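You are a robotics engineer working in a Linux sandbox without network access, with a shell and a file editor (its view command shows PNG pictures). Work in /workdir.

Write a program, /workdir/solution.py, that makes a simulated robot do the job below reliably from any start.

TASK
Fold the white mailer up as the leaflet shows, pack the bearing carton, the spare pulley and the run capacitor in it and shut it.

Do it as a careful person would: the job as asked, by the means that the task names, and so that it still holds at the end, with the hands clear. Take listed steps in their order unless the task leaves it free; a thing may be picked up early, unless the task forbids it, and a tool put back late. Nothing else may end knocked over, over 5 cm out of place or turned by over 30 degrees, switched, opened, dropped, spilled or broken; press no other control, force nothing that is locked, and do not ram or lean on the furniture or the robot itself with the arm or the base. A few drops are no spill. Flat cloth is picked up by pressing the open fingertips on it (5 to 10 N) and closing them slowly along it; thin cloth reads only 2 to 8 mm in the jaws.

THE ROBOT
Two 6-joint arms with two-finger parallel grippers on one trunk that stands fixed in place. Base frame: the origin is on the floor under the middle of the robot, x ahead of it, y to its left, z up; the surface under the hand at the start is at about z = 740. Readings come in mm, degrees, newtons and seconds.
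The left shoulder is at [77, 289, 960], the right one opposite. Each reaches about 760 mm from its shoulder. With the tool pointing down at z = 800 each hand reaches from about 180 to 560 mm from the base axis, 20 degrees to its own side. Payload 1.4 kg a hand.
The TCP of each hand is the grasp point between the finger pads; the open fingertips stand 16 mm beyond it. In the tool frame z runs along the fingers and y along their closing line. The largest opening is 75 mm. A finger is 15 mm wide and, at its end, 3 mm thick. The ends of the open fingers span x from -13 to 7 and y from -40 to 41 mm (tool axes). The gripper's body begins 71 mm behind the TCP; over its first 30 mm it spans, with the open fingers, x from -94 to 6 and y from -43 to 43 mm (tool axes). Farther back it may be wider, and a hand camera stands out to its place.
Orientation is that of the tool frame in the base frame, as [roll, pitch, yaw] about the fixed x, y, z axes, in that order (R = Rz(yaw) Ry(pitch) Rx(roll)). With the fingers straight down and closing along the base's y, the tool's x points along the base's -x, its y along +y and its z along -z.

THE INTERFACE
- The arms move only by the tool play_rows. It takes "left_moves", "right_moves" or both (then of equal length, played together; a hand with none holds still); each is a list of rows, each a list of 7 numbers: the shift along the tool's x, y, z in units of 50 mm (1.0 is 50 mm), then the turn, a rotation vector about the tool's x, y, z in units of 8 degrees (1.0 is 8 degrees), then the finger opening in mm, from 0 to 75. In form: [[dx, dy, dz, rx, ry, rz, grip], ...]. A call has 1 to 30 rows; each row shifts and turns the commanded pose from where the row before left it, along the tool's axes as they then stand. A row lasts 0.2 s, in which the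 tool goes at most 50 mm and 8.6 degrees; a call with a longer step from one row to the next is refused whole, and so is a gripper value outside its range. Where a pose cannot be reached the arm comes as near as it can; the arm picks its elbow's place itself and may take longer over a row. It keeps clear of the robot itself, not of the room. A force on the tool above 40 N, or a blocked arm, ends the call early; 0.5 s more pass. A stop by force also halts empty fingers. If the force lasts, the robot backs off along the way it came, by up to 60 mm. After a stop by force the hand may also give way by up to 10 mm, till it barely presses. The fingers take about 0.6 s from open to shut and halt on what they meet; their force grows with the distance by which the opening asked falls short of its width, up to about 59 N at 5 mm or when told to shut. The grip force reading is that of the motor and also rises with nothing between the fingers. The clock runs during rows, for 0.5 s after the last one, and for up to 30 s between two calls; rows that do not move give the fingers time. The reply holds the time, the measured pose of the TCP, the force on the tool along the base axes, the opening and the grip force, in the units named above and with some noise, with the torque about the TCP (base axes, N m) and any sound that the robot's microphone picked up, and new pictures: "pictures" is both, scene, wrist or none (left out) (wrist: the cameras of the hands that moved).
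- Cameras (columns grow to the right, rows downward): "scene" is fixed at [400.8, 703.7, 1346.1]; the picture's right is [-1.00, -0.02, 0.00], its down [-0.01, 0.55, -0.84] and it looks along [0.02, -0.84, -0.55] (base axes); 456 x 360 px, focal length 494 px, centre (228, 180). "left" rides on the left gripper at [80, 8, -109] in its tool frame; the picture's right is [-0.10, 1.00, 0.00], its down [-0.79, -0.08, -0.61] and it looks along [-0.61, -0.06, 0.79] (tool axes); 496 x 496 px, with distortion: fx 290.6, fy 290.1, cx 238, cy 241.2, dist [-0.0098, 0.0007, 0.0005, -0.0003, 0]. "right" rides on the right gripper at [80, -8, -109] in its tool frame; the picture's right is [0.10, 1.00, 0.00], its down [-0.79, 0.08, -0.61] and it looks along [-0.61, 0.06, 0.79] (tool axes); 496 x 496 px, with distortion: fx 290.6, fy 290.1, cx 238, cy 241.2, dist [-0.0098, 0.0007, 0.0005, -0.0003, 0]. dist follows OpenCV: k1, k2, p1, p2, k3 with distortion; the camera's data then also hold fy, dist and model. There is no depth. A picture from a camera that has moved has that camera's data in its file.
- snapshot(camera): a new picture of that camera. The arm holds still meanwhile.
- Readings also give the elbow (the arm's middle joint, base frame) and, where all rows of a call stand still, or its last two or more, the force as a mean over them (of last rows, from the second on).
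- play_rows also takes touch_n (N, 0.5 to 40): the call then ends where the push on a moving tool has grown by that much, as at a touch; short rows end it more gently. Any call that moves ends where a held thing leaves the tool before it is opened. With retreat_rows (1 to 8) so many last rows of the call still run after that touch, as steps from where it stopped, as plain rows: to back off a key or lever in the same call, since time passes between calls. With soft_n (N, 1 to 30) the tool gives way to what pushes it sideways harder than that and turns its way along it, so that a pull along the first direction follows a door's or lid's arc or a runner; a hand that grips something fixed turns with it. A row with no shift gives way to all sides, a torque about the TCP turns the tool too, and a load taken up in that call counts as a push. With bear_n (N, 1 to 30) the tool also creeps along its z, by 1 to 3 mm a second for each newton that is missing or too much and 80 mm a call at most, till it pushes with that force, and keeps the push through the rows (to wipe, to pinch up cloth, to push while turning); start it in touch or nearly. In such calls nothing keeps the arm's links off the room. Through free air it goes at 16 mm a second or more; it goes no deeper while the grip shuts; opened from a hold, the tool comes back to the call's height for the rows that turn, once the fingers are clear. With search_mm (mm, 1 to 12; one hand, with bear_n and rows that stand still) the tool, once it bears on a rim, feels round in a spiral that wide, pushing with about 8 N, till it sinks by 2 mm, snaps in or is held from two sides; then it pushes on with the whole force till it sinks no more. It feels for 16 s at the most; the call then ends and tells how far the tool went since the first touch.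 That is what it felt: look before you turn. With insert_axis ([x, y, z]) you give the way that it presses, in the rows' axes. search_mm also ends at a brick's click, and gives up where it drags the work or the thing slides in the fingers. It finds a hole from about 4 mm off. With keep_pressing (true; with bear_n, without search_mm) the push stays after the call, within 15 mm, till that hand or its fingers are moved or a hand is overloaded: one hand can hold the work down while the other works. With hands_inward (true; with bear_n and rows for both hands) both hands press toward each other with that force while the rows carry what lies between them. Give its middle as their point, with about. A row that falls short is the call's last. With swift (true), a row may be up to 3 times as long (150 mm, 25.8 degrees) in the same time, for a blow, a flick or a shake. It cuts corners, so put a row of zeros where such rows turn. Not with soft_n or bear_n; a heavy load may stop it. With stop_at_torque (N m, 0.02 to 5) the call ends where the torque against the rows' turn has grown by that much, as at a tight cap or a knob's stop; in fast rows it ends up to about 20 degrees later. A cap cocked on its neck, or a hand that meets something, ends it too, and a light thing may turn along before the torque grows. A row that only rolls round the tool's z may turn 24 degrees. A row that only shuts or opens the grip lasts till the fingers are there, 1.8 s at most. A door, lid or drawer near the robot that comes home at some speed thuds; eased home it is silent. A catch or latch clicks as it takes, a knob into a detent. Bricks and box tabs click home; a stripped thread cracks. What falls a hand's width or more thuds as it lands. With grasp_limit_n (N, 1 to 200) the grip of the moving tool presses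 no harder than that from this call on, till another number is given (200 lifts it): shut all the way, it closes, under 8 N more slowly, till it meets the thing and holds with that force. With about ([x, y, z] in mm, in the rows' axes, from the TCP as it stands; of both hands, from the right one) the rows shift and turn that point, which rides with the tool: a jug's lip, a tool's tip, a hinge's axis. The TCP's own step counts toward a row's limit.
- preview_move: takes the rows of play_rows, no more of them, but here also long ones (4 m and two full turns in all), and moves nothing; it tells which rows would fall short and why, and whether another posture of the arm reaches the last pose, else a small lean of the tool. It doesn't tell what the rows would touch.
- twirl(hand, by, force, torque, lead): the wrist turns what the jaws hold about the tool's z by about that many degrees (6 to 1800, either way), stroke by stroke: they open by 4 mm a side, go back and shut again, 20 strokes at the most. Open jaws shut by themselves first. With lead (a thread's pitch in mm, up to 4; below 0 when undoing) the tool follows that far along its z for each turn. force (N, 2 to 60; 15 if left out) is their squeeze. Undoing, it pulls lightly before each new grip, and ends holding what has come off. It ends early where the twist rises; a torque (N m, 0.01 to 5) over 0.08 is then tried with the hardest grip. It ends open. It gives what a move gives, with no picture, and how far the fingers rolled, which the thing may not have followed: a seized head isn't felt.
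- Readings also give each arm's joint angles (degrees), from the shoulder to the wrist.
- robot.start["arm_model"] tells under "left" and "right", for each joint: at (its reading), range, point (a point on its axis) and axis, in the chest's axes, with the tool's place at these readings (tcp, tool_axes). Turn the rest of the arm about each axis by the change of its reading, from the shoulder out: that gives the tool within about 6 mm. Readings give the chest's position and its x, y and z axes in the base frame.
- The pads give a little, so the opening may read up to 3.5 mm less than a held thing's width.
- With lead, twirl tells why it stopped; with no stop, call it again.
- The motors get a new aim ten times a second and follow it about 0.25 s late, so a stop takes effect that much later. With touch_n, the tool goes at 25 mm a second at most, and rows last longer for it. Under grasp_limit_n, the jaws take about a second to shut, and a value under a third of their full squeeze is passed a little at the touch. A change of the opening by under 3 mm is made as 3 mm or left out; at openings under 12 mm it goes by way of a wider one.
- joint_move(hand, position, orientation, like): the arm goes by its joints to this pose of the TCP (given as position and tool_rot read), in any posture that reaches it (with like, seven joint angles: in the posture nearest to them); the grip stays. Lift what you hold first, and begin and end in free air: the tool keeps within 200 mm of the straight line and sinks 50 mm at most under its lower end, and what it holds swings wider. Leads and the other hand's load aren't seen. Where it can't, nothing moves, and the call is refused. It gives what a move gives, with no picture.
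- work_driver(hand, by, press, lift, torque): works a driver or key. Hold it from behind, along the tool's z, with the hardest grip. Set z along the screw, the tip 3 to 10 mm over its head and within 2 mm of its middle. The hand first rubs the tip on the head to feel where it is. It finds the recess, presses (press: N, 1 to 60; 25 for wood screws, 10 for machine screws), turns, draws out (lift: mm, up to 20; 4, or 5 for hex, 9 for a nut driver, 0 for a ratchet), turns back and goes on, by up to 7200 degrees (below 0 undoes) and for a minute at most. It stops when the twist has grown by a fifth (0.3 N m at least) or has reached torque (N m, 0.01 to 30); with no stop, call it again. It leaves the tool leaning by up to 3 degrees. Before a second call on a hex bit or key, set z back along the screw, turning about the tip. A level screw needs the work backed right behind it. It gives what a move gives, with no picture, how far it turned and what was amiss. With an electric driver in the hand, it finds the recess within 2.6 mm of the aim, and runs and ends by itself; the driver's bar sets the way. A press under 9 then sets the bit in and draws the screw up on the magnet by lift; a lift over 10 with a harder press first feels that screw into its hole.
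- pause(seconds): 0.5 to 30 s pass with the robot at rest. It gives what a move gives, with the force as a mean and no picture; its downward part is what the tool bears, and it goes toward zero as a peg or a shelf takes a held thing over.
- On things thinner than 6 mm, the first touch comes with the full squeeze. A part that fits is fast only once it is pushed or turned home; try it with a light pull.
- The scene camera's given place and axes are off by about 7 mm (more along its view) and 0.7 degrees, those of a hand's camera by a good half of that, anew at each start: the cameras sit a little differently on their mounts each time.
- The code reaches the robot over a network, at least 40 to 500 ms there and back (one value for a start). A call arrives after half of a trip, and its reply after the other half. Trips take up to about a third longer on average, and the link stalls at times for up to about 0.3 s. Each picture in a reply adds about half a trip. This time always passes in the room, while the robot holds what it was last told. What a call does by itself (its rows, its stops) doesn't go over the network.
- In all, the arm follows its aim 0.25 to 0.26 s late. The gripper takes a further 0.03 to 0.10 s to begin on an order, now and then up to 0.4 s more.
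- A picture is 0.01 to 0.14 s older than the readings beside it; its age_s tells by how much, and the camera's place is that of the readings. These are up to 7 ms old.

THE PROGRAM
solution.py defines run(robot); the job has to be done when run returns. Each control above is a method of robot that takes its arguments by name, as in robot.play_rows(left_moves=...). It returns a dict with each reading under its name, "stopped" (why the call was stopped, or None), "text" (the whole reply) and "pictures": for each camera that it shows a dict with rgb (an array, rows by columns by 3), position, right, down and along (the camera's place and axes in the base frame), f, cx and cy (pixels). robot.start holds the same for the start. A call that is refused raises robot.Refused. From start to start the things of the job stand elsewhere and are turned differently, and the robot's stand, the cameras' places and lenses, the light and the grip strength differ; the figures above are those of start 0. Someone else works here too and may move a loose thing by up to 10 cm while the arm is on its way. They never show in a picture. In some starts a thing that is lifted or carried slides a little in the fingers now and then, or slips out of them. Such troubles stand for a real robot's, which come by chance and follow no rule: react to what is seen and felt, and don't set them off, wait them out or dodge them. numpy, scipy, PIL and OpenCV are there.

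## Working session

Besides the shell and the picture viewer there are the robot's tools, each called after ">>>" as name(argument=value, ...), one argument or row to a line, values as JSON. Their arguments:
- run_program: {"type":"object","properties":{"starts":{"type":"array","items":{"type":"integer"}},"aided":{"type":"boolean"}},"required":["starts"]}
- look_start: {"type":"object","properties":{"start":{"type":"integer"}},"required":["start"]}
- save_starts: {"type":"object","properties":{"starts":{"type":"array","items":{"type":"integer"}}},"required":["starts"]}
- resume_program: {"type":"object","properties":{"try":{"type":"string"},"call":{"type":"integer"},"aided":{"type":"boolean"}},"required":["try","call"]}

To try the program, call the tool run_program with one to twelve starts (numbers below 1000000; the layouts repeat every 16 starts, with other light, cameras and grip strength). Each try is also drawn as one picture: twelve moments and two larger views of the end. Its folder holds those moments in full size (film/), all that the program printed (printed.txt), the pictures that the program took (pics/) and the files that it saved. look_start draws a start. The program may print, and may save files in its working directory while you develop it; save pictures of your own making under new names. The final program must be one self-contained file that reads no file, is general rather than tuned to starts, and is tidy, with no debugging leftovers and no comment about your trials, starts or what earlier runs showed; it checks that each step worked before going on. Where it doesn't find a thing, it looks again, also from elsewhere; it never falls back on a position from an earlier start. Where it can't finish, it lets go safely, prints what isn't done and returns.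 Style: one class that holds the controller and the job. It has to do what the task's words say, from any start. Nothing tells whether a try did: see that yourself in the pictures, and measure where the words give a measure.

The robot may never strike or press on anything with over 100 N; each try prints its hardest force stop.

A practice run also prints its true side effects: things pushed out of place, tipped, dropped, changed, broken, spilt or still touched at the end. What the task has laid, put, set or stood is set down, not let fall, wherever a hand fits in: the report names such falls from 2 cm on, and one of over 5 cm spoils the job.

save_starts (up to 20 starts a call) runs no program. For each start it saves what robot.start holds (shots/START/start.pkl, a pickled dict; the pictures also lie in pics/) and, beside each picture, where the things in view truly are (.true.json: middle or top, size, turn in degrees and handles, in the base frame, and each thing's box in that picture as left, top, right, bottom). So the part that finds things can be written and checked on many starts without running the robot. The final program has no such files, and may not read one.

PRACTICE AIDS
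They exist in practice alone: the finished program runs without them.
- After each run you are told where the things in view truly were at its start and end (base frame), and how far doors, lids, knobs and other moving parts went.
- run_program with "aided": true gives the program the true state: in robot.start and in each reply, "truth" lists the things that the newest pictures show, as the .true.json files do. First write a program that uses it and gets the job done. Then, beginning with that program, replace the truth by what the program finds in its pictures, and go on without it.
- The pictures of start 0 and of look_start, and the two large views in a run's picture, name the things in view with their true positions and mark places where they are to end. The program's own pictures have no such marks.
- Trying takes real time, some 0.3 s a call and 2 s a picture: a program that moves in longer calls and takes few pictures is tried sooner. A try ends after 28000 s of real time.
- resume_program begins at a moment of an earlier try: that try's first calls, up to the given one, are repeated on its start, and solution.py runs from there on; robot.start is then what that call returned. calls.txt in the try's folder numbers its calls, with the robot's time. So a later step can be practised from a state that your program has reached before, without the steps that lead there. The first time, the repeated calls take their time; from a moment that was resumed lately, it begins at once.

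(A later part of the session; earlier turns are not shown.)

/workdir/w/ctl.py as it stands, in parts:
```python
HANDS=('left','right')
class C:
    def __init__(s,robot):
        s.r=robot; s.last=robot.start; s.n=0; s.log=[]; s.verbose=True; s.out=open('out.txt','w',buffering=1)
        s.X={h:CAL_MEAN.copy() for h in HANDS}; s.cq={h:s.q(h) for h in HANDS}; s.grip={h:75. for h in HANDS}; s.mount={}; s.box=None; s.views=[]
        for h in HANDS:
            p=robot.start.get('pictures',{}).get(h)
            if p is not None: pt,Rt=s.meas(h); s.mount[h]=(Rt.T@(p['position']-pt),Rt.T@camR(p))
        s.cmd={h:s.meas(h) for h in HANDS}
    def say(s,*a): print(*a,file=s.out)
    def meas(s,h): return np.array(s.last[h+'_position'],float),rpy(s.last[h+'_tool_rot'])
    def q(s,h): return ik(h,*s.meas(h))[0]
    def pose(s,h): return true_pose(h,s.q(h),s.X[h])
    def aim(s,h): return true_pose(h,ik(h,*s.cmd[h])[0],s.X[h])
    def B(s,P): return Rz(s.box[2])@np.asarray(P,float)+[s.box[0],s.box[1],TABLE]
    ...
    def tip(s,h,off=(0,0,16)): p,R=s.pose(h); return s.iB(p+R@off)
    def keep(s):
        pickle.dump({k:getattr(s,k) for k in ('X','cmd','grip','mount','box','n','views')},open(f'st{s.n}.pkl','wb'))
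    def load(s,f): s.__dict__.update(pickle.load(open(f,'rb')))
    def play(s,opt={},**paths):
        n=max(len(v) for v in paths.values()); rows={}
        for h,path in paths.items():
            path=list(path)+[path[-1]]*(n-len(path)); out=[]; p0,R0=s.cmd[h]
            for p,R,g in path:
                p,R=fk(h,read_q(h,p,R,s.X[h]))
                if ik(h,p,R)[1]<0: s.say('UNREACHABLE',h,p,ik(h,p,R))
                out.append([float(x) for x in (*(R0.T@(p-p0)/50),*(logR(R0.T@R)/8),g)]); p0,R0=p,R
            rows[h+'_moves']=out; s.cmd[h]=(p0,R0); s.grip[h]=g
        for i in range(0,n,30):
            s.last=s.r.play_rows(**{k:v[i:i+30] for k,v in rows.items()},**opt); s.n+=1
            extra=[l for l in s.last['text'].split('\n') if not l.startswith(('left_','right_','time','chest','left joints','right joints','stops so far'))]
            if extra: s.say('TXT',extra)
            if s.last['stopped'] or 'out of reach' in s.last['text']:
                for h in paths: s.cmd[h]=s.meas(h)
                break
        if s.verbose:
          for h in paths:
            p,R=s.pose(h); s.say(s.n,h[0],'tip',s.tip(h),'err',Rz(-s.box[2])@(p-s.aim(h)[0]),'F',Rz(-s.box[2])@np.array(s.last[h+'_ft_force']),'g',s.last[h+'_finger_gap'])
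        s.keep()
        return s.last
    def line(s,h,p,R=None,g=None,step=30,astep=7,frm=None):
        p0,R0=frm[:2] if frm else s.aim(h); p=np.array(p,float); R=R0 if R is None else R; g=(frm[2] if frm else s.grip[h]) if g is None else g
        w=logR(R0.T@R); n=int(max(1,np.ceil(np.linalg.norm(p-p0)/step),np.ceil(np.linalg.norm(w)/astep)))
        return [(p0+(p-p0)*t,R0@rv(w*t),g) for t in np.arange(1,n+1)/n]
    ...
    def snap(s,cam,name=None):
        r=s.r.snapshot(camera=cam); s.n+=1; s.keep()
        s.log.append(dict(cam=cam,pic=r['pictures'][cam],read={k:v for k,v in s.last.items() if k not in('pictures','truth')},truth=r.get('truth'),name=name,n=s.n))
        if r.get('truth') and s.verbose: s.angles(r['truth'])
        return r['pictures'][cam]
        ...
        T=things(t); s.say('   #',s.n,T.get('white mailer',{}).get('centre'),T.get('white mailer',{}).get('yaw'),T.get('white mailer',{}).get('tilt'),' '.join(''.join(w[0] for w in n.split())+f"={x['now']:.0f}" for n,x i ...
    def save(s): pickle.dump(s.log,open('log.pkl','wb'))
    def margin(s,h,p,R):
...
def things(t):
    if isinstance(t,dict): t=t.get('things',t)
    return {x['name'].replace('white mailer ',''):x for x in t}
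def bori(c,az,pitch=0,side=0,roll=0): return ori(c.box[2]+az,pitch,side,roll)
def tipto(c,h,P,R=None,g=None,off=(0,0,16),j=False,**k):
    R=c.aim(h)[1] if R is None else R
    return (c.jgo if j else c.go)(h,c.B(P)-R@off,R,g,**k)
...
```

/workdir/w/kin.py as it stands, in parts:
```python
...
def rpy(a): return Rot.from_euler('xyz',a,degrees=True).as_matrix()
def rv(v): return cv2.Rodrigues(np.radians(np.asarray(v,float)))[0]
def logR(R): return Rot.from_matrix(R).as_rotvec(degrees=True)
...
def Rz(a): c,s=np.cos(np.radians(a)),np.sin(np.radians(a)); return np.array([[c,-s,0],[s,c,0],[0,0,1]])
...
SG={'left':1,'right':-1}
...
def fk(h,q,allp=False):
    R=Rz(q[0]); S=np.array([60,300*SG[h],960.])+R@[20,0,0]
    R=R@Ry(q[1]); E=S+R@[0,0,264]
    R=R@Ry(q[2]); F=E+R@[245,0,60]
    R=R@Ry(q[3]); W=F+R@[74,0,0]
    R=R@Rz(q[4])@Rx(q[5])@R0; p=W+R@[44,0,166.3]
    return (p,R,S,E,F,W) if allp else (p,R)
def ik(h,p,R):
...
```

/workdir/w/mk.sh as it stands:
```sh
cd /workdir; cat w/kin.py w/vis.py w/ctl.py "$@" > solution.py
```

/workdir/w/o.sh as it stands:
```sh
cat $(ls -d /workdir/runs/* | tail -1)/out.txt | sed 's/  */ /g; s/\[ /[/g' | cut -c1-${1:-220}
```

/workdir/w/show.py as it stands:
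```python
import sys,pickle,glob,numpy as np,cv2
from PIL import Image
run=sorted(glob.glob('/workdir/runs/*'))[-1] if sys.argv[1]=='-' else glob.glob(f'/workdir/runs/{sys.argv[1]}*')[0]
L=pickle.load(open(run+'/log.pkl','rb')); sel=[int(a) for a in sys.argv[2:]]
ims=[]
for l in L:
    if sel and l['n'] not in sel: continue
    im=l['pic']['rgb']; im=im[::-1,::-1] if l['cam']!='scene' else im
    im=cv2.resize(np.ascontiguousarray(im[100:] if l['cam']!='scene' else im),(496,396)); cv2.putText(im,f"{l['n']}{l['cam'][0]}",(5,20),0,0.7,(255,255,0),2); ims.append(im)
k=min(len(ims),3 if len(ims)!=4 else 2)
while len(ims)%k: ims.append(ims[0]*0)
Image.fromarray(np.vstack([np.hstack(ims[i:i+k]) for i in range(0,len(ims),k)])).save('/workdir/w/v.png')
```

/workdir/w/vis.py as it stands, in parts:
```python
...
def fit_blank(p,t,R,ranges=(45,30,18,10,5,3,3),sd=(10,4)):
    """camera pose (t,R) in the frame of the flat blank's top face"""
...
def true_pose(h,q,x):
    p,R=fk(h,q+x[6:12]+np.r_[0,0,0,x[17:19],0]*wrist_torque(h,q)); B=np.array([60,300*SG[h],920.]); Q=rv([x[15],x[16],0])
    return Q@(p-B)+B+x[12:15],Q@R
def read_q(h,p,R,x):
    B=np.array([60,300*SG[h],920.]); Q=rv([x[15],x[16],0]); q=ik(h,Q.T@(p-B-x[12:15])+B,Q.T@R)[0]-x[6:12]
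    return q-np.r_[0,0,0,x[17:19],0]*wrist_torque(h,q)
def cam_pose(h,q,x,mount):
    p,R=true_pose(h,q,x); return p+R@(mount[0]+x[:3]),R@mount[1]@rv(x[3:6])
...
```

```bash
cd /workdir; sh w/o.sh
```

```text
36 r tip [40.4 24.3 80.5] err [0.5 -0.6 0.5] F [1.1 0. -0.2] g 0.0
37 r tip [37.5 26. 11.5] err [-2.4 1. 1.5] F [-0.7 0.3 1.3] g 0.0
38 r tip [38.8 25.3 7.5] err [-1.1 0.3 1.5] F [0.9 0.6 -0.2] g 0.0
39 r tip [37.8 24.8 4.7] err [-2.1 -0.2 1.7] F [2.6 -0.7 1.1] g 0.0
40 r tip [38.5 26.1 3.8] err [-1.3 1.1 3.8] F [0.3 -1.6 4.2] g 0.0
41 r tip [38.1 25.3 4.1] err [-1.8 0.3 7.1] F [0.7 -0.4 4.5] g 0.0
42 r tip [38.1 25.5 4.2] err [-1.8 0.5 10.2] F [0. -0.5 5.7] g 0.0
43 r tip [38.5 26. 3.9] err [-1.4 1. 12.9] F [1.7 -1.2 7.6] g 0.0
44 l tip [-42.9 -134.7 61. ] err [0.1 -2.6 1. ] F [-0.3 0.2 0. ] g 0.0
45 l tip [-41.9 -131.3 11.6] err [1.1 0.7 1.6] F [-0.2 -1. 1.2] g 0.0
46 l tip [-42.4 -131.8 5.4] err [0.6 0.2 1.4] F [-0.3 -0.1 0.5] g 0.0
47 l tip [-42.3 -132.5 2.2] err [0.7 -0.4 1.2] F [0.5 -0.9 0.7] g 0.0
48 l tip [-41.3 -131.3 0.5] err [1.6 0.7 2.5] F [-1.2 -0.8 2.5] g 0.0
 # 49 [374.0, -138.0, 741.0] -129.0 0 
 # 50 [374.0, -138.0, 741.0] -129.0 0 
51 l tip [-42.9 -130.4 0.3] err [0.1 -4.2 2.3] F [0.6 -1.3 2. ] g 0.0
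52 l tip [-43. -130. 0.3] err [0.1 -9.5 2.4] F [-0. -2.3 2.6] g 0.0
53 l tip [-42.6 -129.3 0.4] err [0.6 -14.5 2.6] F [0.4 -3.5 3.6] g 0.0
 # 54 [374.0, -138.0, 741.0] -129.0 0 
55 l tip [-43.5 -122.2 3.1] err [-0.3 -8.7 -0.7] F [-0.5 -1.2 2.1] g 0.0
 # 56 [375.0, -138.0, 741.0] -129.0 0 
57 l tip [-42.4 -118.3 5.7] err [0.7 -6. -4.3] F [0. -0.4 -1.1] g 0.0
 # 58 [375.0, -138.0, 741.0] -129.0 0 
59 l tip [-42.7 -109.8 15. ] err [0.3 -2.6 -4.9] F [0.2 0.3 -0.8] g 0.0
 # 60 [375.0, -138.0, 741.0] -129.0 0 
61 l tip [-41.4 -96.5 29. ] err [1.6 -1.5 -1. ] F [0.2 -0.7 -0.6] g 0.0
 # 62 [375.0, -138.0, 741.0] -129.0 0 
63 l tip [-41.3 -81.4 36. ] err [1.8 -1.4 1. ] F [0.8 -0.8 0.8] g 0.0
 # 64 [375.0, -138.0, 741.0] -129.0 0 
65 l tip [-41.8 -65.7 39.5] err [1.2 -0.7 1.5] F [0.2 -1.5 0.3] g 0.0
 # 66 [375.0, -138.0, 741.0] -129.0 0 
67 l tip [-41.4 -53.8 39. ] err [1.7 -3.7 1. ] F [-0.4 -0.8 1.2] g 0.0
 # 68 [375.0, -138.0, 741.0] -129.0 0 
69 l tip [-42.8 -125.5 46.7] err [0.1 -0.4 -3.3] F [1.1 1.9 -1.3] g 0.0
 # 70 [375.0, -138.0, 741.0] -129.0 0 
 # 71 [375.0, -138.0, 741.0] -129.0 0 
 # 73 [375.0, -138.0, 741.0] -129.0 0 
```

```bash
cd /workdir; cat > w/e4.py <<'E'
def run(robot):
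    c=C(robot); c.load('/workdir/runs/005_start0/st45.pkl'); off=(-3,0,16)
    for z in (5,1,-1): tipto(c,'left',[-40,-127,z],off=off)
    for y in (-124,-120,-116,-112): tipto(c,'left',[-40,y,-1],off=off)
    c.snap('left')
    for y,z in ((-112,1),(-112,3),(-112,5),(-111,8),(-110,12),(-107,20),(-95,30),(-80,35),(-65,38),(-50,38)):
        tipto(c,'left',[-40,y,z],off=off,step=5)
        if z>4: c.snap('left')
    tipto(c,'left',[-40,-125,50],off=off,step=10); c.snap('left'); c.snap('scene')
    c.save()
E
sh w/mk.sh w/e4.py
```

```text
(no output)
```

>>> resume_program(
  try="005_start0",
  call=45,
  aided=true,
)

```text
start 0: the program ran to its end; ended at 88 s after 29 calls; force stops 0; side effects: sk box is still touched; picture: runs/006_start0/film.png
truly, at the start (base frame, mm): white mailer middle [374.0, -138.0, 741.0], turned -129.0 degrees; bearing carton middle [509.0, 118.0, 749.0], turned 107.0 degrees; white mailer inside top [377.0, -140.0, 743.0], turned -129.0 degrees; spare pulley middle [564.0, -58.0, 749.0], turned -30.0 degrees; run capacitor middle [620.0, 89.0, 750.0], turned -49.0 degrees; white mailer right outer wall middle [296.0, -235.0, 741.0], turned to -0.0 degrees (shut 90.0, open 0.0); white mailer back wall middle [445.0, -195.0, 741.0], turned to -0.0 degrees (shut 90.0, open 0.0); white mailer left front ear middle [378.0, 9.0, 741.0], turned to -0.0 degrees (shut 90.0, open 0.0); white mailer right back ear middle [371.0, -284.0, 741.0], turned to 0.0 degrees (shut 90.0, open 0.0); white mailer right wall top middle [274.0, -262.0, 741.0], turned to 0.0 degrees (shut 90.0, open 0.0); white mailer front wall middle [304.0, -81.0, 741.0], turned to 0.0 degrees (shut 90.0, open 0.0); white mailer right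 front ear middle [232.0, -172.0, 741.0], turned to -0.0 degrees (shut 90.0, open 0.0); white mailer right inner wall middle [252.0, -289.0, 741.0], turned to 0.0 degrees (shut 90.0, open 0.0); white mailer left outer wall middle [453.0, -40.0, 741.0], turned to -0.0 degrees (shut 90.0, open 0.0); white mailer lid middle [514.0, -250.0, 741.0], turned to -0.0 degrees (shut 90.0, open 0.0); white mailer right lid wing middle [448.0, -333.0, 741.0], turned to 0.0 degrees (shut 90.0, open 0.0)
truly, at the end (base frame, mm): white mailer middle [374.0, -138.0, 741.0], turned -129.0 degrees; bearing carton middle [509.0, 118.0, 749.0], turned 107.0 degrees; white mailer inside top [377.0, -140.0, 743.0], turned -129.0 degrees; spare pulley middle [564.0, -58.0, 749.0], turned -30.0 degrees; run capacitor middle [620.0, 89.0, 750.0], turned -49.0 degrees; white mailer back wall middle [445.0, -195.0, 741.0], turned to 0.0 degrees (shut 90.0, open 0.0); white mailer front wall middle [304.0, -81.0, 742.0], turned to 0.0 degrees (shut 90.0, open 0.0); white mailer right outer wall middle [296.0, -235.0, 741.0], turned to 0.0 degrees (shut 90.0, open 0.0); white mailer right back ear middle [371.0, -284.0, 741.0], turned to 0.0 degrees (shut 90.0, open 0.0); white mailer left front ear middle [378.0, 9.0, 742.0], turned to -0.0 degrees (shut 90.0, open 0.0); white mailer right wall top middle [274.0, -262.0, 742.0], turned to -0.0 degrees (shut 90.0, open 0.0); white mailer right front ear middle [232.0, -172.0, 741.0], turned to 0.0 degrees (shut 90.0, open 0.0); white mailer right inner wall middle [252.0, -289.0, 742.0], turned to -0.0 degrees (shut 90.0, open 0.0); white mailer lid middle [514.0, -250.0, 742.0], turned to -0.0 degrees (shut 90.0, open 0.0); white mailer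 left outer wall middle [453.0, -40.0, 741.0], turned to 0.0 degrees (shut 90.0, open 0.0); white mailer left back ear middle [517.0, -103.0, 742.0], turned to 0.0 degrees (shut 90.0, open 0.0)
truly, parts that move: white mailer right outer wall turns from 90 (shut) to 0 (open) degrees: -0 at the start, -0 to -0 on the way, 0 at the end; white mailer back wall turns from 90 (shut) to 0 (open) degrees: -0 at the start, -0 to -0 on the way, 0 at the end; white mailer left front ear turns from 90 (shut) to 0 (open) degrees: -0 at the start, -0 to -0 on the way, -0 at the end; white mailer right back ear turns from 90 (shut) to 0 (open) degrees: 0 at the start, 0 to 0 on the way, 0 at the end; white mailer right wall top turns from 90 (shut) to 0 (open) degrees: 0 at the start, 0 to 0 on the way, -0 at the end; white mailer front wall turns from 90 (shut) to 0 (open) degrees: 0 at the start, 0 to 0 on the way, 0 at the end; white mailer right front ear turns from 90 (shut) to 0 (open) degrees: -0 at the start, -0 to -0 on the way, 0 at the end; white mailer right inner wall turns from 90 (shut) to 0 (open) degrees: 0 at the start, 0 to 0 on the way, -0 at the end
```

```bash
cd /workdir; sh w/o.sh; python3 w/show.py - 53 57 61 63 67 73
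```

```text
46 l tip [-42.5 -129.3 4.9] err [0.5 -2.2 -0. ] F [0.1 -1.4 -0.8] g 0.0
47 l tip [-41.7 -127.9 1.9] err [1.2 -0.8 0.9] F [-0.2 -1. -0.3] g 0.0
48 l tip [-41.3 -127. 0.9] err [1.7 0. 1.9] F [-0.1 -0.2 0.3] g 0.0
49 l tip [-41.6 -126.1 0.9] err [1.3 -2.1 1.9] F [0.9 -1.6 0. ] g 0.0
50 l tip [-41.3 -124.3 0.9] err [1.7 -4.1 1.9] F [-0.4 -0.5 1.2] g 0.0
51 l tip [-41.3 -123.8 0.7] err [1.8 -7.4 1.8] F [1. -3.5 2.7] g 0.0
52 l tip [-41.4 -123.4 0.5] err [1.7 -10.8 1.6] F [-0.1 -3.8 3.1] g 0.0
 # 53 [374.0, -138.0, 741.0] -129.0 0 
54 l tip [-41.3 -123.3 0.8] err [1.8 -10.7 -0.1] F [0.8 -2.4 2.1] g 0.0
55 l tip [-41.4 -123.2 0.8] err [1.6 -10.6 -2.1] F [1.1 -2.5 2.2] g 0.0
56 l tip [-41.5 -123. 1. ] err [1.5 -10.4 -3.9] F [1.5 -1.7 1. ] g 0.0
 # 57 [374.0, -138.0, 741.0] -129.0 0 
58 l tip [-41.2 -123.2 1.8] err [1.8 -11.6 -6.1] F [-0.1 -1.5 -0.5] g 0.0
 # 59 [374.0, -138.0, 741.0] -129.0 0 
60 l tip [-42.9 -120.1 4.5] err [0.1 -9.5 -7.3] F [0. -0.2 0. ] g 0.0
 # 61 [374.0, -138.0, 741.0] -129.0 0 
62 l tip [-40.5 -109.4 15.7] err [2.4 -2.3 -4.2] F [-0.8 0.2 -0.6] g 0.0
 # 63 [374.0, -138.0, 741.0] -129.0 0 
64 l tip [-40.7 -96.9 28.7] err [2.2 -1.8 -1.3] F [0.3 -0.2 0. ] g 0.0
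 # 65 [374.0, -138.0, 741.0] -129.0 0 
66 l tip [-40.3 -80.3 36.4] err [2.6 -0.4 1.4] F [-0.4 -0.6 -0.2] g 0.0
 # 67 [374.0, -138.0, 741.0] -129.0 0 
68 l tip [-39.5 -66.1 38.6] err [3.4 -1.1 0.6] F [-0.7 -1.6 0.7] g 0.0
 # 69 [374.0, -138.0, 741.0] -129.0 0 
70 l tip [-41.2 -54.7 38.9] err [1.8 -4.6 0.9] F [-1.3 -3. 0.7] g 0.0
 # 71 [374.0, -138.0, 741.0] -129.0 0 
72 l tip [-42.6 -126.6 47. ] err [0.4 -1.5 -3. ] F [0.5 0.4 -0.5] g 0.0
 # 73 [374.0, -138.0, 741.0] -129.0 0 
 # 74 [374.0, -138.0, 741.0] -129.0 0 
```

View /workdir/w/v.png

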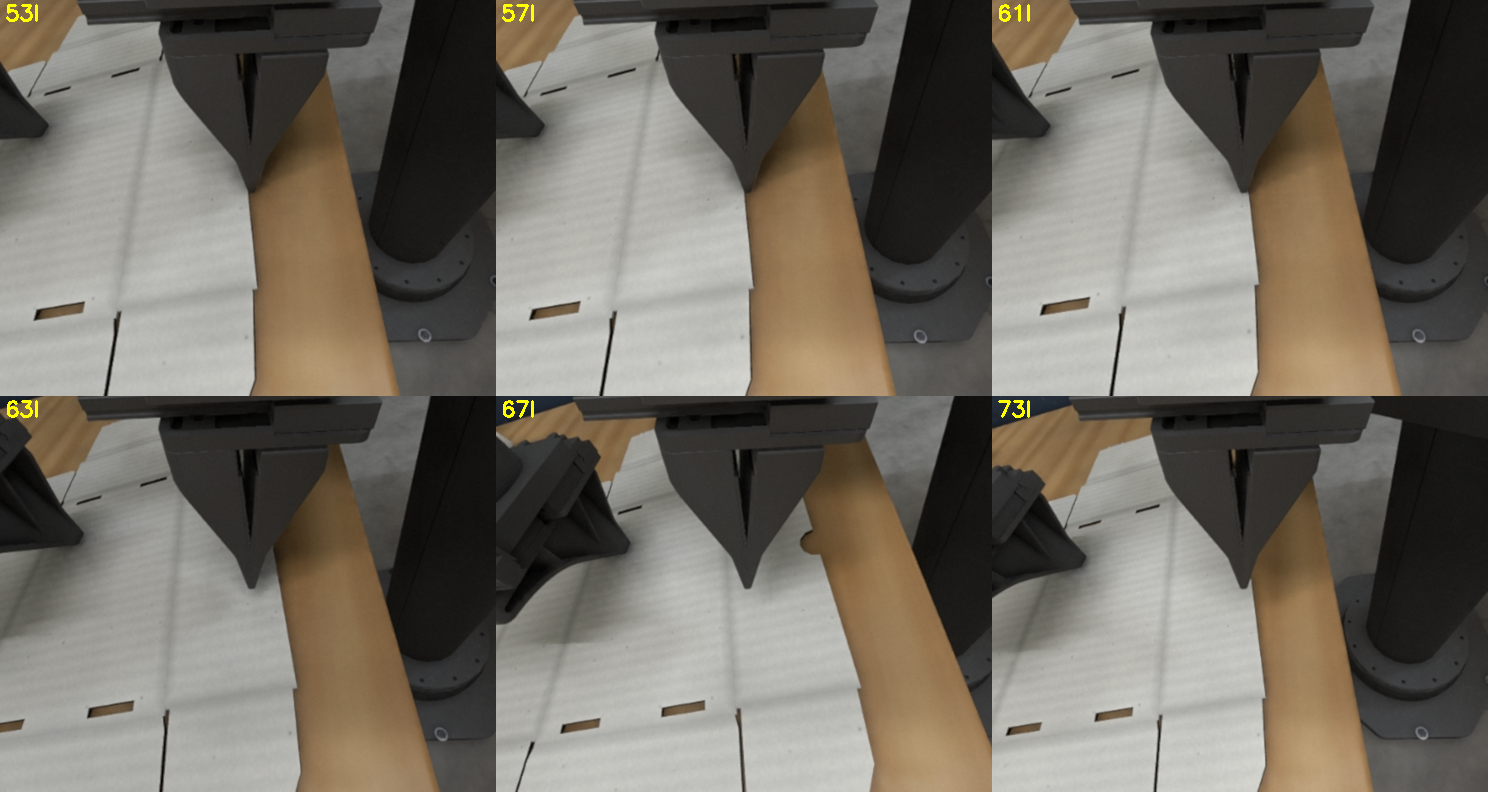

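```bash
cd /workdir; cat > w/e4.py <<'E'
def run(robot):
    c=C(robot); c.load('/workdir/runs/005_start0/st45.pkl')
    tipto(c,'right',[40,25,-25])
    for pitch,g,ov in ((15,0,35),(35,20,20),(55,20,20),(0,0,25)):
        R=bori(c,90,pitch,0,90); s=np.sign((R[:,1]@c.B([0,1,0])-R[:,1]@c.B([0,0,0])))
        off=(-3,-s*(g/2+3),16) if g else (-3,0,16)
        c.say('--',pitch,g,s)
        tipto(c,'left',[-40,-128,30],R,g,off=off); c.verbose=False
        for z in (5,1,-1): tipto(c,'left',[-40,-128,z],off=off)
        c.say(c.tip('left',off))
        for y,z in ((-120,-1),(-112,-1),(-123+ov,-1),(-123+ov,4),(-123+ov,8),(-123+ov,14),(-123+ov,25)):
            tipto(c,'left',[-40,y,z],off=off,step=5,pictures='none'); c.say(c.n,y,z,c.tip('left',off),Rz(-c.box[2])@c.last['left_ft_force'])
        c.verbose=True; c.snap('left')
        tipto(c,'left',[-40,-135,30],off=off); c.snap('left')
    c.save()
E
sh w/mk.sh w/e4.py
```

```text
(no output)
```

>>> resume_program(
  try="005_start0",
  call=45,
  aided=true,
)

```text
start 0: the program ran to its end; ended at 116 s after 57 calls; force stops 0; side effects: sk box is still touched; picture: runs/007_start0/film.png
truly, at the start (base frame, mm): white mailer middle [374.0, -138.0, 741.0], turned -129.0 degrees; bearing carton middle [509.0, 118.0, 749.0], turned 107.0 degrees; white mailer inside top [377.0, -140.0, 743.0], turned -129.0 degrees; spare pulley middle [564.0, -58.0, 749.0], turned -30.0 degrees; run capacitor middle [620.0, 89.0, 750.0], turned -49.0 degrees; white mailer right outer wall middle [296.0, -235.0, 741.0], turned to -0.0 degrees (shut 90.0, open 0.0); white mailer back wall middle [445.0, -195.0, 741.0], turned to -0.0 degrees (shut 90.0, open 0.0); white mailer left front ear middle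 [378.0, 9.0, 741.0], turned to -0.0 degrees (shut 90.0, open 0.0); white mailer right back ear middle [371.0, -284.0, 741.0], turned to 0.0 degrees (shut 90.0, open 0.0); white mailer right wall top middle [274.0, -262.0, 741.0], turned to 0.0 degrees (shut 90.0, open 0.0); white mailer front wall middle [304.0, -81.0, 741.0], turned to 0.0 degrees (shut 90.0, open 0.0); white mailer right front ear middle [232.0, -172.0, 741.0], turned to -0.0 degrees (shut 90.0, open 0.0); white mailer right inner wall middle [252.0, -289.0, 741.0], turned to 0.0 degrees (shut 90.0, open 0.0); white mailer left outer wall middle [453.0, -40.0, 741.0], turned to -0.0 degrees (shut 90.0, open 0.0); white mailer lid middle [514.0, -250.0, 741.0], turned to -0.0 degrees (shut 90.0, open 0.0); white mailer right lid wing middle [448.0, -333.0, 741.0], turned to 0.0 degrees (shut 90.0, open 0.0)
truly, at the end (base frame, mm): white mailer middle [377.0, -139.0, 741.0], turned -130.0 degrees; bearing carton middle [509.0, 118.0, 749.0], turned 107.0 degrees; white mailer inside top [380.0, -141.0, 743.0], turned -130.0 degrees; spare pulley middle [564.0, -58.0, 749.0], turned -30.0 degrees; run capacitor middle [620.0, 89.0, 750.0], turned -49.0 degrees; white mailer front wall middle [308.0, -80.0, 742.0], turned to 0.0 degrees (shut 90.0, open 0.0); white mailer back wall middle [446.0, -197.0, 741.0], turned to 0.0 degrees (shut 90.0, open 0.0); white mailer right outer wall middle [296.0, -234.0, 741.0], turned to 0.0 degrees (shut 90.0, open 0.0); white mailer left front ear middle [384.0, 8.0, 742.0], turned to -0.0 degrees (shut 90.0, open 0.0); white mailer right back ear middle [370.0, -285.0, 742.0], turned to 0.0 degrees (shut 90.0, open 0.0); white mailer right wall top middle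 [274.0, -261.0, 742.0], turned to -0.0 degrees (shut 90.0, open 0.0); white mailer right front ear middle [234.0, -170.0, 741.0], turned to 0.0 degrees (shut 90.0, open 0.0); white mailer right inner wall middle [252.0, -287.0, 742.0], turned to -0.0 degrees (shut 90.0, open 0.0); white mailer lid middle [514.0, -254.0, 742.0], turned to -0.0 degrees (shut 90.0, open 0.0); white mailer left outer wall middle [458.0, -43.0, 742.0], turned to 0.0 degrees (shut 90.0, open 0.0); white mailer left back ear middle [520.0, -107.0, 742.0], turned to 0.0 degrees (shut 90.0, open 0.0)
truly, parts that move: white mailer right outer wall turns from 90 (shut) to 0 (open) degrees: -0 at the start, -0 to -0 on the way, 0 at the end; white mailer back wall turns from 90 (shut) to 0 (open) degrees: -0 at the start, -0 to -0 on the way, 0 at the end; white mailer left front ear turns from 90 (shut) to 0 (open) degrees: -0 at the start, -0 to -0 on the way, -0 at the end; white mailer right back ear turns from 90 (shut) to 0 (open) degrees: 0 at the start, 0 to 0 on the way, 0 at the end; white mailer right wall top turns from 90 (shut) to 0 (open) degrees: 0 at the start, 0 to 0 on the way, -0 at the end; white mailer front wall turns from 90 (shut) to 0 (open) degrees: 0 at the start, 0 to 0.8 on the way, 0 at the end; white mailer right front ear turns from 90 (shut) to 0 (open) degrees: -0 at the start, -0 to -0 on the way, 0 at the end; white mailer right inner wall turns from 90 (shut) to 0 (open) degrees: 0 at the start, 0 to 0 on the way, -0 at the end
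```

```bash
cd /workdir; sh w/o.sh
```

```text
46 r tip [38.3 25.8 4. ] err [-1.7 0.8 29. ] F [2.1 -0.7 17.6] g 0.0
-- 15 0 1.0
47 l tip [-42.2 -130.3 26.4] err [0.8 -2.1 -3.5] F [0.2 0.1 -0.4] g 0.0
[-39.1 -127.1 0.9]
51 -120 -1 [-38.4 -125.2 0.9] [-0.5 -0.9 0.8]
52 -112 -1 [-38.2 -123.4 0.6] [0.2 -3.6 2.4]
53 -88 -1 [-38. -122.2 0.4] [0.3 -8.4 7.4]
54 -88 4 [-37.8 -121.9 1.1] [1.6 -5.4 3.9]
55 -88 8 [-37.7 -122. 1. ] [1.1 -5.9 3. ]
56 -88 14 [-38.6 -121.3 1.3] [1.8 -2.8 0.7]
57 -88 25 [-37.4 -93.4 21.1] [0.2 0.8 -0.6]
 # 58 [376.0, -138.0, 741.0] -130.0 0 fw=1
59 l tip [-41.7 -134.2 28. ] err [1.3 0.9 -1.9] F [-0.7 1.5 -0.7] g 0.0
 # 60 [376.0, -138.0, 741.0] -130.0 0 fw=1
-- 35 20 1.0
61 l tip [-43.4 -117.2 35. ] err [-0.4 0.3 -2.4] F [-0.4 1.8 -1.7] g 20.1
[-40. -128.7 0.2]
65 -120 -1 [-39.9 -123.8 -1.1] [-0.4 -2. -0.4]
66 -112 -1 [-40.1 -122.9 -0.9] [0.4 -6.2 4. ]
67 -103 -1 [-40.5 -121.9 -0.8] [0.8 -7.6 7.1]
68 -103 4 [-40.6 -121.6 -0.3] [0.7 -5.2 3.1]
69 -103 8 [-40.5 -121.3 -0.3] [1.1 -5.7 4.5]
70 -103 14 [-41.1 -121.3 0.5] [-0.2 -3. 0.1]
71 -103 25 [-39.8 -105.9 20.8] [-0. -0.4 -0.8]
 # 72 [377.0, -139.0, 741.0] -130.0 0 
73 l tip [-44.3 -123.8 36.1] err [-1.4 0.6 -1.2] F [1.1 1.7 -0.3] g 20.1
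 # 74 [377.0, -139.0, 741.0] -130.0 0 
-- 55 20 1.0
75 l tip [-42.7 -119.5 42.7] err [0.2 1.2 2.4] F [0.6 1. -0.1] g 20.1
TXT ["left hand out of reach, approached as far as the arm can: row 1 (row 1: the arm would meet the robot's body; short by 25.0 mm and 0.0 degrees)"]
TXT ["left hand out of reach, approached as far as the arm can: row 1 (row 1: the arm would meet the robot's body; short by 15.0 mm and 0.0 degrees)"]
TXT ["left hand out of reach, approached as far as the arm can: row 1 (row 1: the arm would meet the robot's body; short by 17.0 mm and 0.0 degrees)"]
[-39.8 -127.8 32.2]
TXT ["left hand out of reach, approached as far as the arm can: row 1 (row 1: the arm would meet the robot's body; short by 5.0 mm and 0.0 degrees)"]
79 -120 -1 [-39.8 -127.8 32.1] [0.4 -1. 0.6]
TXT ["left hand out of reach, approached as far as the arm can: row 1 (row 1: the arm would meet the robot's body; short by 5.0 mm and 0.0 degrees)"]
80 -112 -1 [-39.7 -127.8 32.1] [-0.3 1.2 0.3]
TXT ["left hand out of reach, approached as far as the arm can: row 1 (row 1: the arm would meet the robot's body; short by 5.0 mm and 0.0 degrees)"]
81 -103 -1 [-39.7 -127.8 32.1] [0.1 -0.7 -0.9]
TXT ["left hand out of reach, approached as far as the arm can: row 1 (row 1: the arm would meet the robot's body; short by 5.0 mm and 0.0 degrees)"]
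82 -103 4 [-39.7 -127.8 32.1] [-0.4 -0. 0. ]
TXT ["left hand out of reach, approached as far as the arm can: row 1 (row 1: the arm would meet the robot's body; short by 5.0 mm and 0.0 degrees)"]
83 -103 8 [-39.7 -127.8 32.1] [-0.1 0.2 0.2]
TXT ["left hand out of reach, approached as far as the arm can: row 3 (row 3: the arm would meet the robot's body; short by 4.0 mm and 0.0 degrees)"]
84 -103 14 [-39.5 -123.5 27.3] [-0.2 -0.5 0.5]
85 -103 25 [-41.3 -101.4 25.6] [-0.7 -0.6 0. ]
 # 86 [377.0, -139.0, 741.0] -130.0 0 
TXT ["left hand out of reach, approached as far as the arm can: row 2 (row 2: the arm would meet the robot's body; short by 9.0 mm and 0.0 degrees)"]
87 l tip [-44.6 -116.9 35.6] err [0. 0. 0.] F [1.3 0.5 -0.7] g 20.1
 # 88 [377.0, -139.0, 741.0] -130.0 0 
-- 0 0 1.0
89 l tip [-41.8 -129.3 33.9] err [1.2 -1.6 3.9] F [-0.8 -0.5 -0.6] g 0.0
[-38.3 -128. 4. ]
93 -120 -1 [-38.9 -120.3 3.3] [-1.4 -1.6 1. ]
94 -112 -1 [-39.3 -116.1 3.6] [-0. -0.8 -0.2]
95 -98 -1 [-39.5 -103.3 3.7] [-0.3 -1.7 1.1]
96 -98 4 [-38.1 -99.8 6.4] [-0.3 -0.5 0.1]
97 -98 8 [-38.9 -99.2 7.4] [1.4 1.5 -0.2]
98 -98 14 [-38.7 -99.9 12. ] [-0.9 -2.5 0.8]
99 -98 25 [-39.6 -99.5 24.7] [1.6 0.6 0.2]
 # 100 [377.0, -139.0, 741.0] -130.0 0 
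101 l tip [-43.4 -135.1 30.3] err [-0.4 -0.1 0.3] F [0.1 0.6 -1.3] g 0.0
 # 102 [377.0, -139.0, 741.0] -130.0 0 
```

```bash
cd /workdir; python3 - <<'E'
import re
s=open('w/ctl.py').read()
s=s.replace("        s.keep()\n        return s.last","        s.keep()\n        for h in paths: s.hist.append((h,ik(h,*s.cmd[h])[0],s.q(h),s.last[h+'_ft_force'],s.last[h+'_moment']))\n        return s.last")
s=s.replace("s.views=[]\n","s.views=[]; s.hist=[]\n").replace("def save(s): pickle","def save(s): pickle.dump(s.hist,open('hist.pkl','wb')); pickle")
open('w/ctl.py','w').write(s)
s=open('w/kin.py').read()
s+='''def jac(h,q,p):
    _,R,S,E,F,W=fk(h,q,True); ay=Rz(q[0])[:,1]
    A=np.array([[0,0,1],ay,ay,ay,np.cross((W-F)/74,ay),R[:,2]]); O=np.array([[60,300*SG[h],0],S,E,F,W,W])
    return np.c_[np.cross(A,p-O)/1000,A]
'''
open('w/kin.py','w').write(s)
E
cat > w/e5.py <<'E'
def run(robot):
    c=C(robot); c.load('/workdir/runs/005_start0/st45.pkl'); c.verbose=False
    tipto(c,'left',[-40,-128,60])
    rng=np.random.default_rng(0)
    for R in (bori(c,170,0,0,0),bori(c,170,10,0,60)):
        tipto(c,'right',[40,25,20],R)
        tipto(c,'right',[40,25,-25],R)
        for i in range(14):
            tipto(c,'right',[40+rng.uniform(-15,15),25+rng.uniform(-15,15),rng.uniform(-35,-15)],R@rv([0,0,rng.uniform(-2,2)]),hold=4)
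            c.snap('right')
        tipto(c,'right',[40,25,20],R); c.snap('right')
    c.save()
E
sh w/mk.sh w/e5.py
```

```text
(no output)
```

>>> resume_program(
  try="005_start0",
  call=45,
)

```text
start 0: the program ran to its end; ended at 124 s after 65 calls; force stops 1, the hardest at 40 N; side effects: none; picture: runs/008_start0/film.png
truly, at the start (base frame, mm): white mailer middle [374.0, -138.0, 741.0], turned -129.0 degrees; bearing carton middle [509.0, 118.0, 749.0], turned 107.0 degrees; white mailer inside top [377.0, -140.0, 743.0], turned -129.0 degrees; spare pulley middle [564.0, -58.0, 749.0], turned -30.0 degrees; run capacitor middle [620.0, 89.0, 750.0], turned -49.0 degrees; white mailer right outer wall middle [296.0, -235.0, 741.0], turned to -0.0 degrees (shut 90.0, open 0.0); white mailer back wall middle [445.0, -195.0, 741.0], turned to -0.0 degrees (shut 90.0, open 0.0); white mailer left front ear middle [378.0, 9.0, 741.0], turned to -0.0 degrees (shut 90.0, open 0.0); white mailer right back ear middle [371.0, -284.0, 741.0], turned to 0.0 degrees (shut 90.0, open 0.0); white mailer right wall top middle [274.0, -262.0, 741.0], turned to 0.0 degrees (shut 90.0, open 0.0); white mailer front wall middle [304.0, -81.0, 741.0], turned to 0.0 degrees (shut 90.0, open 0.0); white mailer right front ear middle [232.0, -172.0, 741.0], turned to -0.0 degrees (shut 90.0, open 0.0); white mailer right inner wall middle [252.0, -289.0, 741.0], turned to 0.0 degrees (shut 90.0, open 0.0); white mailer left outer wall middle [453.0, -40.0, 741.0], turned to -0.0 degrees (shut 90.0, open 0.0); white mailer lid middle [514.0, -250.0, 741.0], turned to -0.0 degrees (shut 90.0, open 0.0); white mailer right lid wing middle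 [448.0, -333.0, 741.0], turned to 0.0 degrees (shut 90.0, open 0.0)
truly, at the end (base frame, mm): white mailer middle [374.0, -138.0, 741.0], turned -129.0 degrees; bearing carton middle [509.0, 118.0, 749.0], turned 107.0 degrees; white mailer inside top [377.0, -140.0, 743.0], turned -129.0 degrees; spare pulley middle [564.0, -58.0, 749.0], turned -30.0 degrees; run capacitor middle [620.0, 89.0, 750.0], turned -49.0 degrees; white mailer back wall middle [445.0, -195.0, 742.0], turned to 0.0 degrees (shut 90.0, open 0.0); white mailer right outer wall middle [296.0, -235.0, 742.0], turned to 0.0 degrees (shut 90.0, open 0.0); white mailer front wall middle [304.0, -81.0, 742.0], turned to 0.0 degrees (shut 90.0, open 0.0); white mailer right back ear middle [371.0, -284.0, 742.0], turned to 0.0 degrees (shut 90.0, open 0.0); white mailer left front ear middle [378.0, 9.0, 742.0], turned to -0.0 degrees (shut 90.0, open 0.0); white mailer right wall top middle [274.0, -262.0, 742.0], turned to -0.0 degrees (shut 90.0, open 0.0); white mailer right front ear middle [232.0, -172.0, 742.0], turned to 0.0 degrees (shut 90.0, open 0.0); white mailer right inner wall middle [252.0, -289.0, 742.0], turned to -0.0 degrees (shut 90.0, open 0.0); white mailer lid middle [514.0, -250.0, 742.0], turned to -0.0 degrees (shut 90.0, open 0.0); white mailer right lid wing middle [448.0, -333.0, 742.0], turned to 0.0 degrees (shut 90.0, open 0.0); white mailer left outer wall middle [453.0, -41.0, 742.0], turned to 0.0 degrees (shut 90.0, open 0.0)
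truly, parts that move: white mailer right outer wall turns from 90 (shut) to 0 (open) degrees: -0 at the start, -0 to -0 on the way, 0 at the end; white mailer back wall turns from 90 (shut) to 0 (open) degrees: -0 at the start, -0 to -0 on the way, 0 at the end; white mailer left front ear turns from 90 (shut) to 0 (open) degrees: -0 at the start, -0 to -0 on the way, -0 at the end; white mailer right back ear turns from 90 (shut) to 0 (open) degrees: 0 at the start, 0 to 0 on the way, 0 at the end; white mailer right wall top turns from 90 (shut) to 0 (open) degrees: 0 at the start, 0 to 0 on the way, -0 at the end; white mailer front wall turns from 90 (shut) to 0 (open) degrees: 0 at the start, 0 to 0 on the way, 0 at the end; white mailer right front ear turns from 90 (shut) to 0 (open) degrees: -0 at the start, -0 to -0 on the way, 0 at the end; white mailer right inner wall turns from 90 (shut) to 0 (open) degrees: 0 at the start, 0 to 0 on the way, -0 at the end
```

```bash
cd /workdir; cat w/kin.py w/vis.py w/ctl.py > w/lib.py; cat > w/k1.py <<'E'
from lib import *
import glob
np.set_printoptions(precision=2)
run=sorted(glob.glob('/workdir/runs/*'))[-1]
H=pickle.load(open(run+'/hist.pkl','rb')); D=[];T=[]
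for h,qc,q,F,M in H:
    T.append(jac(h,q,fk(h,q)[0])@np.r_[F,M]); D.append(np.radians(q-qc))
D=np.array(D);T=np.array(T)
for j in range(6):
    k=np.polyfit(D[:,j],T[:,j],1); print(j,k,np.std(T[:,j]-np.polyval(k,D[:,j])),T[:,j].std())
st=pickle.load(open('/workdir/runs/005_start0/st45.pkl','rb')); L=pickle.load(open(run+'/log.pkl','rb')); box=st['box']; Rb=Rz(box[2]); c=np.r_[box[:2],743]
for l in L[::2]:
    r=l['read']; h='right'; q=ik(h,np.array(r[h+'_position']),rpy(r[h+'_tool_rot']))[0]; t,R=cam_pose(h,q,st['X'][h],st['mount'][h]); t=Rb.T@(t-c); R=Rb.T@R
    f=fit_blank(l['pic'],t,R,(10,5,3,3)); p,Rt=true_pose(h,q,st['X'][h]); tip=Rb.T@(p+Rt@[0,0,16]-c); tip2=f['t']+f['R']@R.T@(tip-t)
    print(f['n'],tip,tip2,Rb.T@r[h+'_ft_force'],logR(f['R']@R.T))
E
python3 w/k1.py
```

```text
0 [55.75 -0.06] 0.22418281856212152 0.6845884475090899
1 [74.82 -0.42] 0.4665332522619603 2.188632501817296
2 [54.36 -0.31] 0.2832252792539031 0.7948815305830859
3 [14.6  -0.17] 0.21200398733482873 0.6778369652922376
4 [11.29 -0.01] 0.12781598240723163 0.3492071882212454
5 [ 7.19 -0.  ] 0.05563045142637633 0.1001136943730766
161 [37.15 24.72  0.85] [38.39 25.91  1.43] [ 1.03 -0.33 23.5 ] [ 0.15 -0.05 -0.11]
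149 [37.86 28.01  0.96] [38.29 26.14  1.59] [-0.56 -2.5  13.4 ] [-0.28 -0.13  0.15]
157 [38.55 27.4   1.1 ] [38.31 26.2   1.57] [-0.76 -2.41 20.6 ] [-0.06  0.01  0.24]
152 [37.7  26.46  1.12] [38.48 25.85  1.59] [-0.97  0.25 12.5 ] [ 0.18 -0.17  0.22]
142 [36.38 25.93  0.96] [38.08 25.82  1.75] [ 1.59 -1.67 15.1 ] [-0.05 -0.31 -0.16]
156 [37.38 25.04  1.03] [37.93 26.05  1.57] [-0.31  0.39 15.5 ] [ 0.   -0.16 -0.07]
142 [36.82 27.24  1.17] [38.16 26.1   1.57] [ 1.78 -1.9  13.1 ] [-0.12 -0.16  0.09]
172 [41.9  22.3  14.66] [42.07 23.03 15.15] [ 0.87 -0.45  1.3 ] [-0.04  0.06  0.  ]
131 [37.14 22.88  0.95] [38.3  23.7   1.58] [ 7.37  2.32 29.2 ] [-0.23  0.32  0.12]
138 [37.12 22.61  1.45] [38.64 23.84  1.45] [ 5.67  2.36 22.2 ] [0.01 0.37 0.2 ]
126 [37.88 25.69  0.68] [38.32 23.74  1.43] [ 0.8 -1.8 14. ] [-0.4   0.31  0.38]
130 [36.77 24.08  0.87] [38.25 23.72  1.5 ] [ 3.78 -0.56 16.2 ] [-0.42  0.33  0.1 ]
122 [36.26 23.78  1.05] [37.93 23.74  1.42] [ 3.61 -1.47 13.7 ] [-0.4   0.16  0.13]
139 [37.03 22.97  1.11] [38.03 23.74  1.56] [ 4.59  2.27 17.3 ] [-0.22  0.33  0.13]
112 [35.95 23.86  0.95] [37.28 23.5   1.48] [ 5.58  0.24 19.3 ] [-0.31  0.14 -0.16]
```

```bash
cd /workdir; python3 - <<'E'
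s=open('w/ctl.py').read()
s=s.replace("""            for p,R,g in path:
                p,R=fk(h,read_q(h,p,R,s.X[h]))
""","""            for p,R,g,*F in path:
                s.want[h]=(p,R); q=read_q(h,p,R,s.X[h]); s.force[h]=F[0] if F else np.zeros(3)
                if F: pp,RR=fk(h,q); q=q+np.degrees(jac(h,q,pp+RR@[0,0,16])[:,:3]@F[0]/KP)
                p,R=fk(h,q)
""")
s=s.replace("def aim(s,h): return true_pose(h,ik(h,*s.cmd[h])[0],s.X[h])","def aim(s,h): return s.want[h] if h in s.want else true_pose(h,ik(h,*s.cmd[h])[0],s.X[h])")
s=s.replace("s.hist=[]\n","s.hist=[]; s.want={}; s.force={h:np.zeros(3) for h in HANDS}\n").replace("'n','views')","'n','views','want','force')")
s=s.replace("for h in paths: s.cmd[h]=s.meas(h)","for h in paths: s.cmd[h]=s.meas(h); s.want.pop(h); s.force[h]=np.zeros(3)")
s=s.replace("HANDS=('left','right')","HANDS=('left','right'); KP=np.array([65,75,60,13,11,8.])")
s+='''def fpath(c,h,pts,off=(0,0,16),step=8,**opt):
    """pts: (P,F[,R[,g]]) in box frame"""
    P=[]; f=(*c.aim(h),c.grip[h]); F0=c.force[h]
    for x in pts:
        R=x[2] if len(x)>2 and x[2] is not None else f[1]; F1=Rz(c.box[2])@np.array(x[1],float)
        st=min(step,max(1e-3,np.linalg.norm(c.B(x[0])-R@off-f[0]))/max(1,np.ceil(np.linalg.norm(F1-F0)/2.5))*1.001)
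        L=c.line(h,c.B(x[0])-R@off,R,x[3] if len(x)>3 else None,step=st,frm=f,astep=5); n=max(len(L),int(np.ceil(np.linalg.norm(F1-F0)/2.5))); L=L+L[-1:]*(n-len(L))
        P+=[(*l,F0+(F1-F0)*(i+1)/n) for i,l in enumerate(L)]; f=P[-1]; F0=F1
    return c.play(opt,**{h:P})
'''
open('w/ctl.py','w').write(s)
E
cat > w/e4.py <<'E'
def run(robot):
    c=C(robot); c.load('/workdir/runs/005_start0/st45.pkl')
    fpath(c,'right',[([38,25,4],[0,0,-18])])
    for pitch,g,F in ((35,20,8),(15,0,8),(0,0,8)):
        R=bori(c,90,pitch,0,90)
        off=(-3,-(g/2+3),16) if g else (-3,0,16)
        c.say('--',pitch,g)
        tipto(c,'left',[-40,-130,30],R,g,off=off); c.verbose=False
        for z in (5,0): tipto(c,'left',[-40,-130,z],off=off)
        c.say(c.tip('left',off))
        for y,z,f in ((-123,0,(0,2,-1)),(-122,0,(0,F,-1)),(-122,2,(0,F,1)),(-122,4,(0,F,2)),(-121,8,(0,F,2)),(-120,14,(0,F/2,2))):
            fpath(c,'left',[([-40,y,z],f)],off=off); c.say(c.n,y,z,c.tip('left',off),Rz(-c.box[2])@c.last['left_ft_force'])
        c.verbose=True; c.snap('left')
        fpath(c,'left',[([-40,-135,20],[0,0,0])],off=off); c.snap('left')
        if things(c.log[-1]['truth'])['front wall']['now']>5: break
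    c.save()
E
sh w/mk.sh w/e4.py
```

```text
(no output)
```

>>> resume_program(
  try="005_start0",
  call=45,
  aided=true,
)

```text
start 0: the program ran to its end; ended at 99 s after 37 calls; force stops 0; side effects: sk box is still touched; picture: runs/009_start0/film.png
truly, at the start (base frame, mm): white mailer middle [374.0, -138.0, 741.0], turned -129.0 degrees; bearing carton middle [509.0, 118.0, 749.0], turned 107.0 degrees; white mailer inside top [377.0, -140.0, 743.0], turned -129.0 degrees; spare pulley middle [564.0, -58.0, 749.0], turned -30.0 degrees; run capacitor middle [620.0, 89.0, 750.0], turned -49.0 degrees; white mailer right outer wall middle [296.0, -235.0, 741.0], turned to -0.0 degrees (shut 90.0, open 0.0); white mailer back wall middle [445.0, -195.0, 741.0], turned to -0.0 degrees (shut 90.0, open 0.0); white mailer left front ear middle [378.0, 9.0, 741.0], turned to -0.0 degrees (shut 90.0, open 0.0); white mailer right back ear middle [371.0, -284.0, 741.0], turned to 0.0 degrees (shut 90.0, open 0.0); white mailer right wall top middle [274.0, -262.0, 741.0], turned to 0.0 degrees (shut 90.0, open 0.0); white mailer front wall middle [304.0, -81.0, 741.0], turned to 0.0 degrees (shut 90.0, open 0.0); white mailer right front ear middle [232.0, -172.0, 741.0], turned to -0.0 degrees (shut 90.0, open 0.0); white mailer right inner wall middle [252.0, -289.0, 741.0], turned to 0.0 degrees (shut 90.0, open 0.0); white mailer left outer wall middle [453.0, -40.0, 741.0], turned to -0.0 degrees (shut 90.0, open 0.0); white mailer lid middle [514.0, -250.0, 741.0], turned to -0.0 degrees (shut 90.0, open 0.0); white mailer right lid wing middle [448.0, -333.0, 741.0], turned to 0.0 degrees (shut 90.0, open 0.0)
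truly, at the end (base frame, mm): white mailer middle [377.0, -139.0, 741.0], turned -130.0 degrees; bearing carton middle [509.0, 118.0, 749.0], turned 107.0 degrees; white mailer inside top [380.0, -141.0, 743.0], turned -130.0 degrees; spare pulley middle [564.0, -58.0, 749.0], turned -30.0 degrees; run capacitor middle [620.0, 89.0, 750.0], turned -49.0 degrees; white mailer front wall middle [308.0, -81.0, 742.0], turned to 0.2 degrees (shut 90.0, open 0.0); white mailer back wall middle [446.0, -197.0, 741.0], turned to 0.0 degrees (shut 90.0, open 0.0); white mailer right outer wall middle [296.0, -234.0, 742.0], turned to 0.0 degrees (shut 90.0, open 0.0); white mailer left front ear middle [384.0, 7.0, 742.0], turned to 0.0 degrees (shut 90.0, open 0.0); white mailer right back ear middle [370.0, -285.0, 742.0], turned to 0.0 degrees (shut 90.0, open 0.0); white mailer right wall top middle [274.0, -261.0, 742.0], turned to -0.0 degrees (shut 90.0, open 0.0); white mailer left outer wall middle [458.0, -43.0, 742.0], turned to 0.1 degrees (shut 90.0, open 0.0); white mailer right front ear middle [234.0, -170.0, 742.0], turned to 0.0 degrees (shut 90.0, open 0.0); white mailer right inner wall middle [252.0, -287.0, 742.0], turned to -0.0 degrees (shut 90.0, open 0.0); white mailer lid middle [514.0, -255.0, 742.0], turned to -0.0 degrees (shut 90.0, open 0.0); white mailer left wall top middle [480.0, -17.0, 742.0], turned to -0.0 degrees (shut 90.0, open 0.0)
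truly, parts that move: white mailer right outer wall turns from 90 (shut) to 0 (open) degrees: -0 at the start, -0 to -0 on the way, 0 at the end; white mailer back wall turns from 90 (shut) to 0 (open) degrees: -0 at the start, -0 to -0 on the way, 0 at the end; white mailer left front ear turns from 90 (shut) to 0 (open) degrees: -0 at the start, -0 to -0 on the way, 0 at the end; white mailer right back ear turns from 90 (shut) to 0 (open) degrees: 0 at the start, 0 to 0 on the way, 0 at the end; white mailer right wall top turns from 90 (shut) to 0 (open) degrees: 0 at the start, 0 to 0 on the way, -0 at the end; white mailer front wall turns from 90 (shut) to 0 (open) degrees: 0 at the start, 0 to 1 on the way, 0.2 at the end; white mailer right front ear turns from 90 (shut) to 0 (open) degrees: -0 at the start, -0 to -0 on the way, 0 at the end; white mailer right inner wall turns from 90 (shut) to 0 (open) degrees: 0 at the start, 0 to 0 on the way, -0 at the end
```

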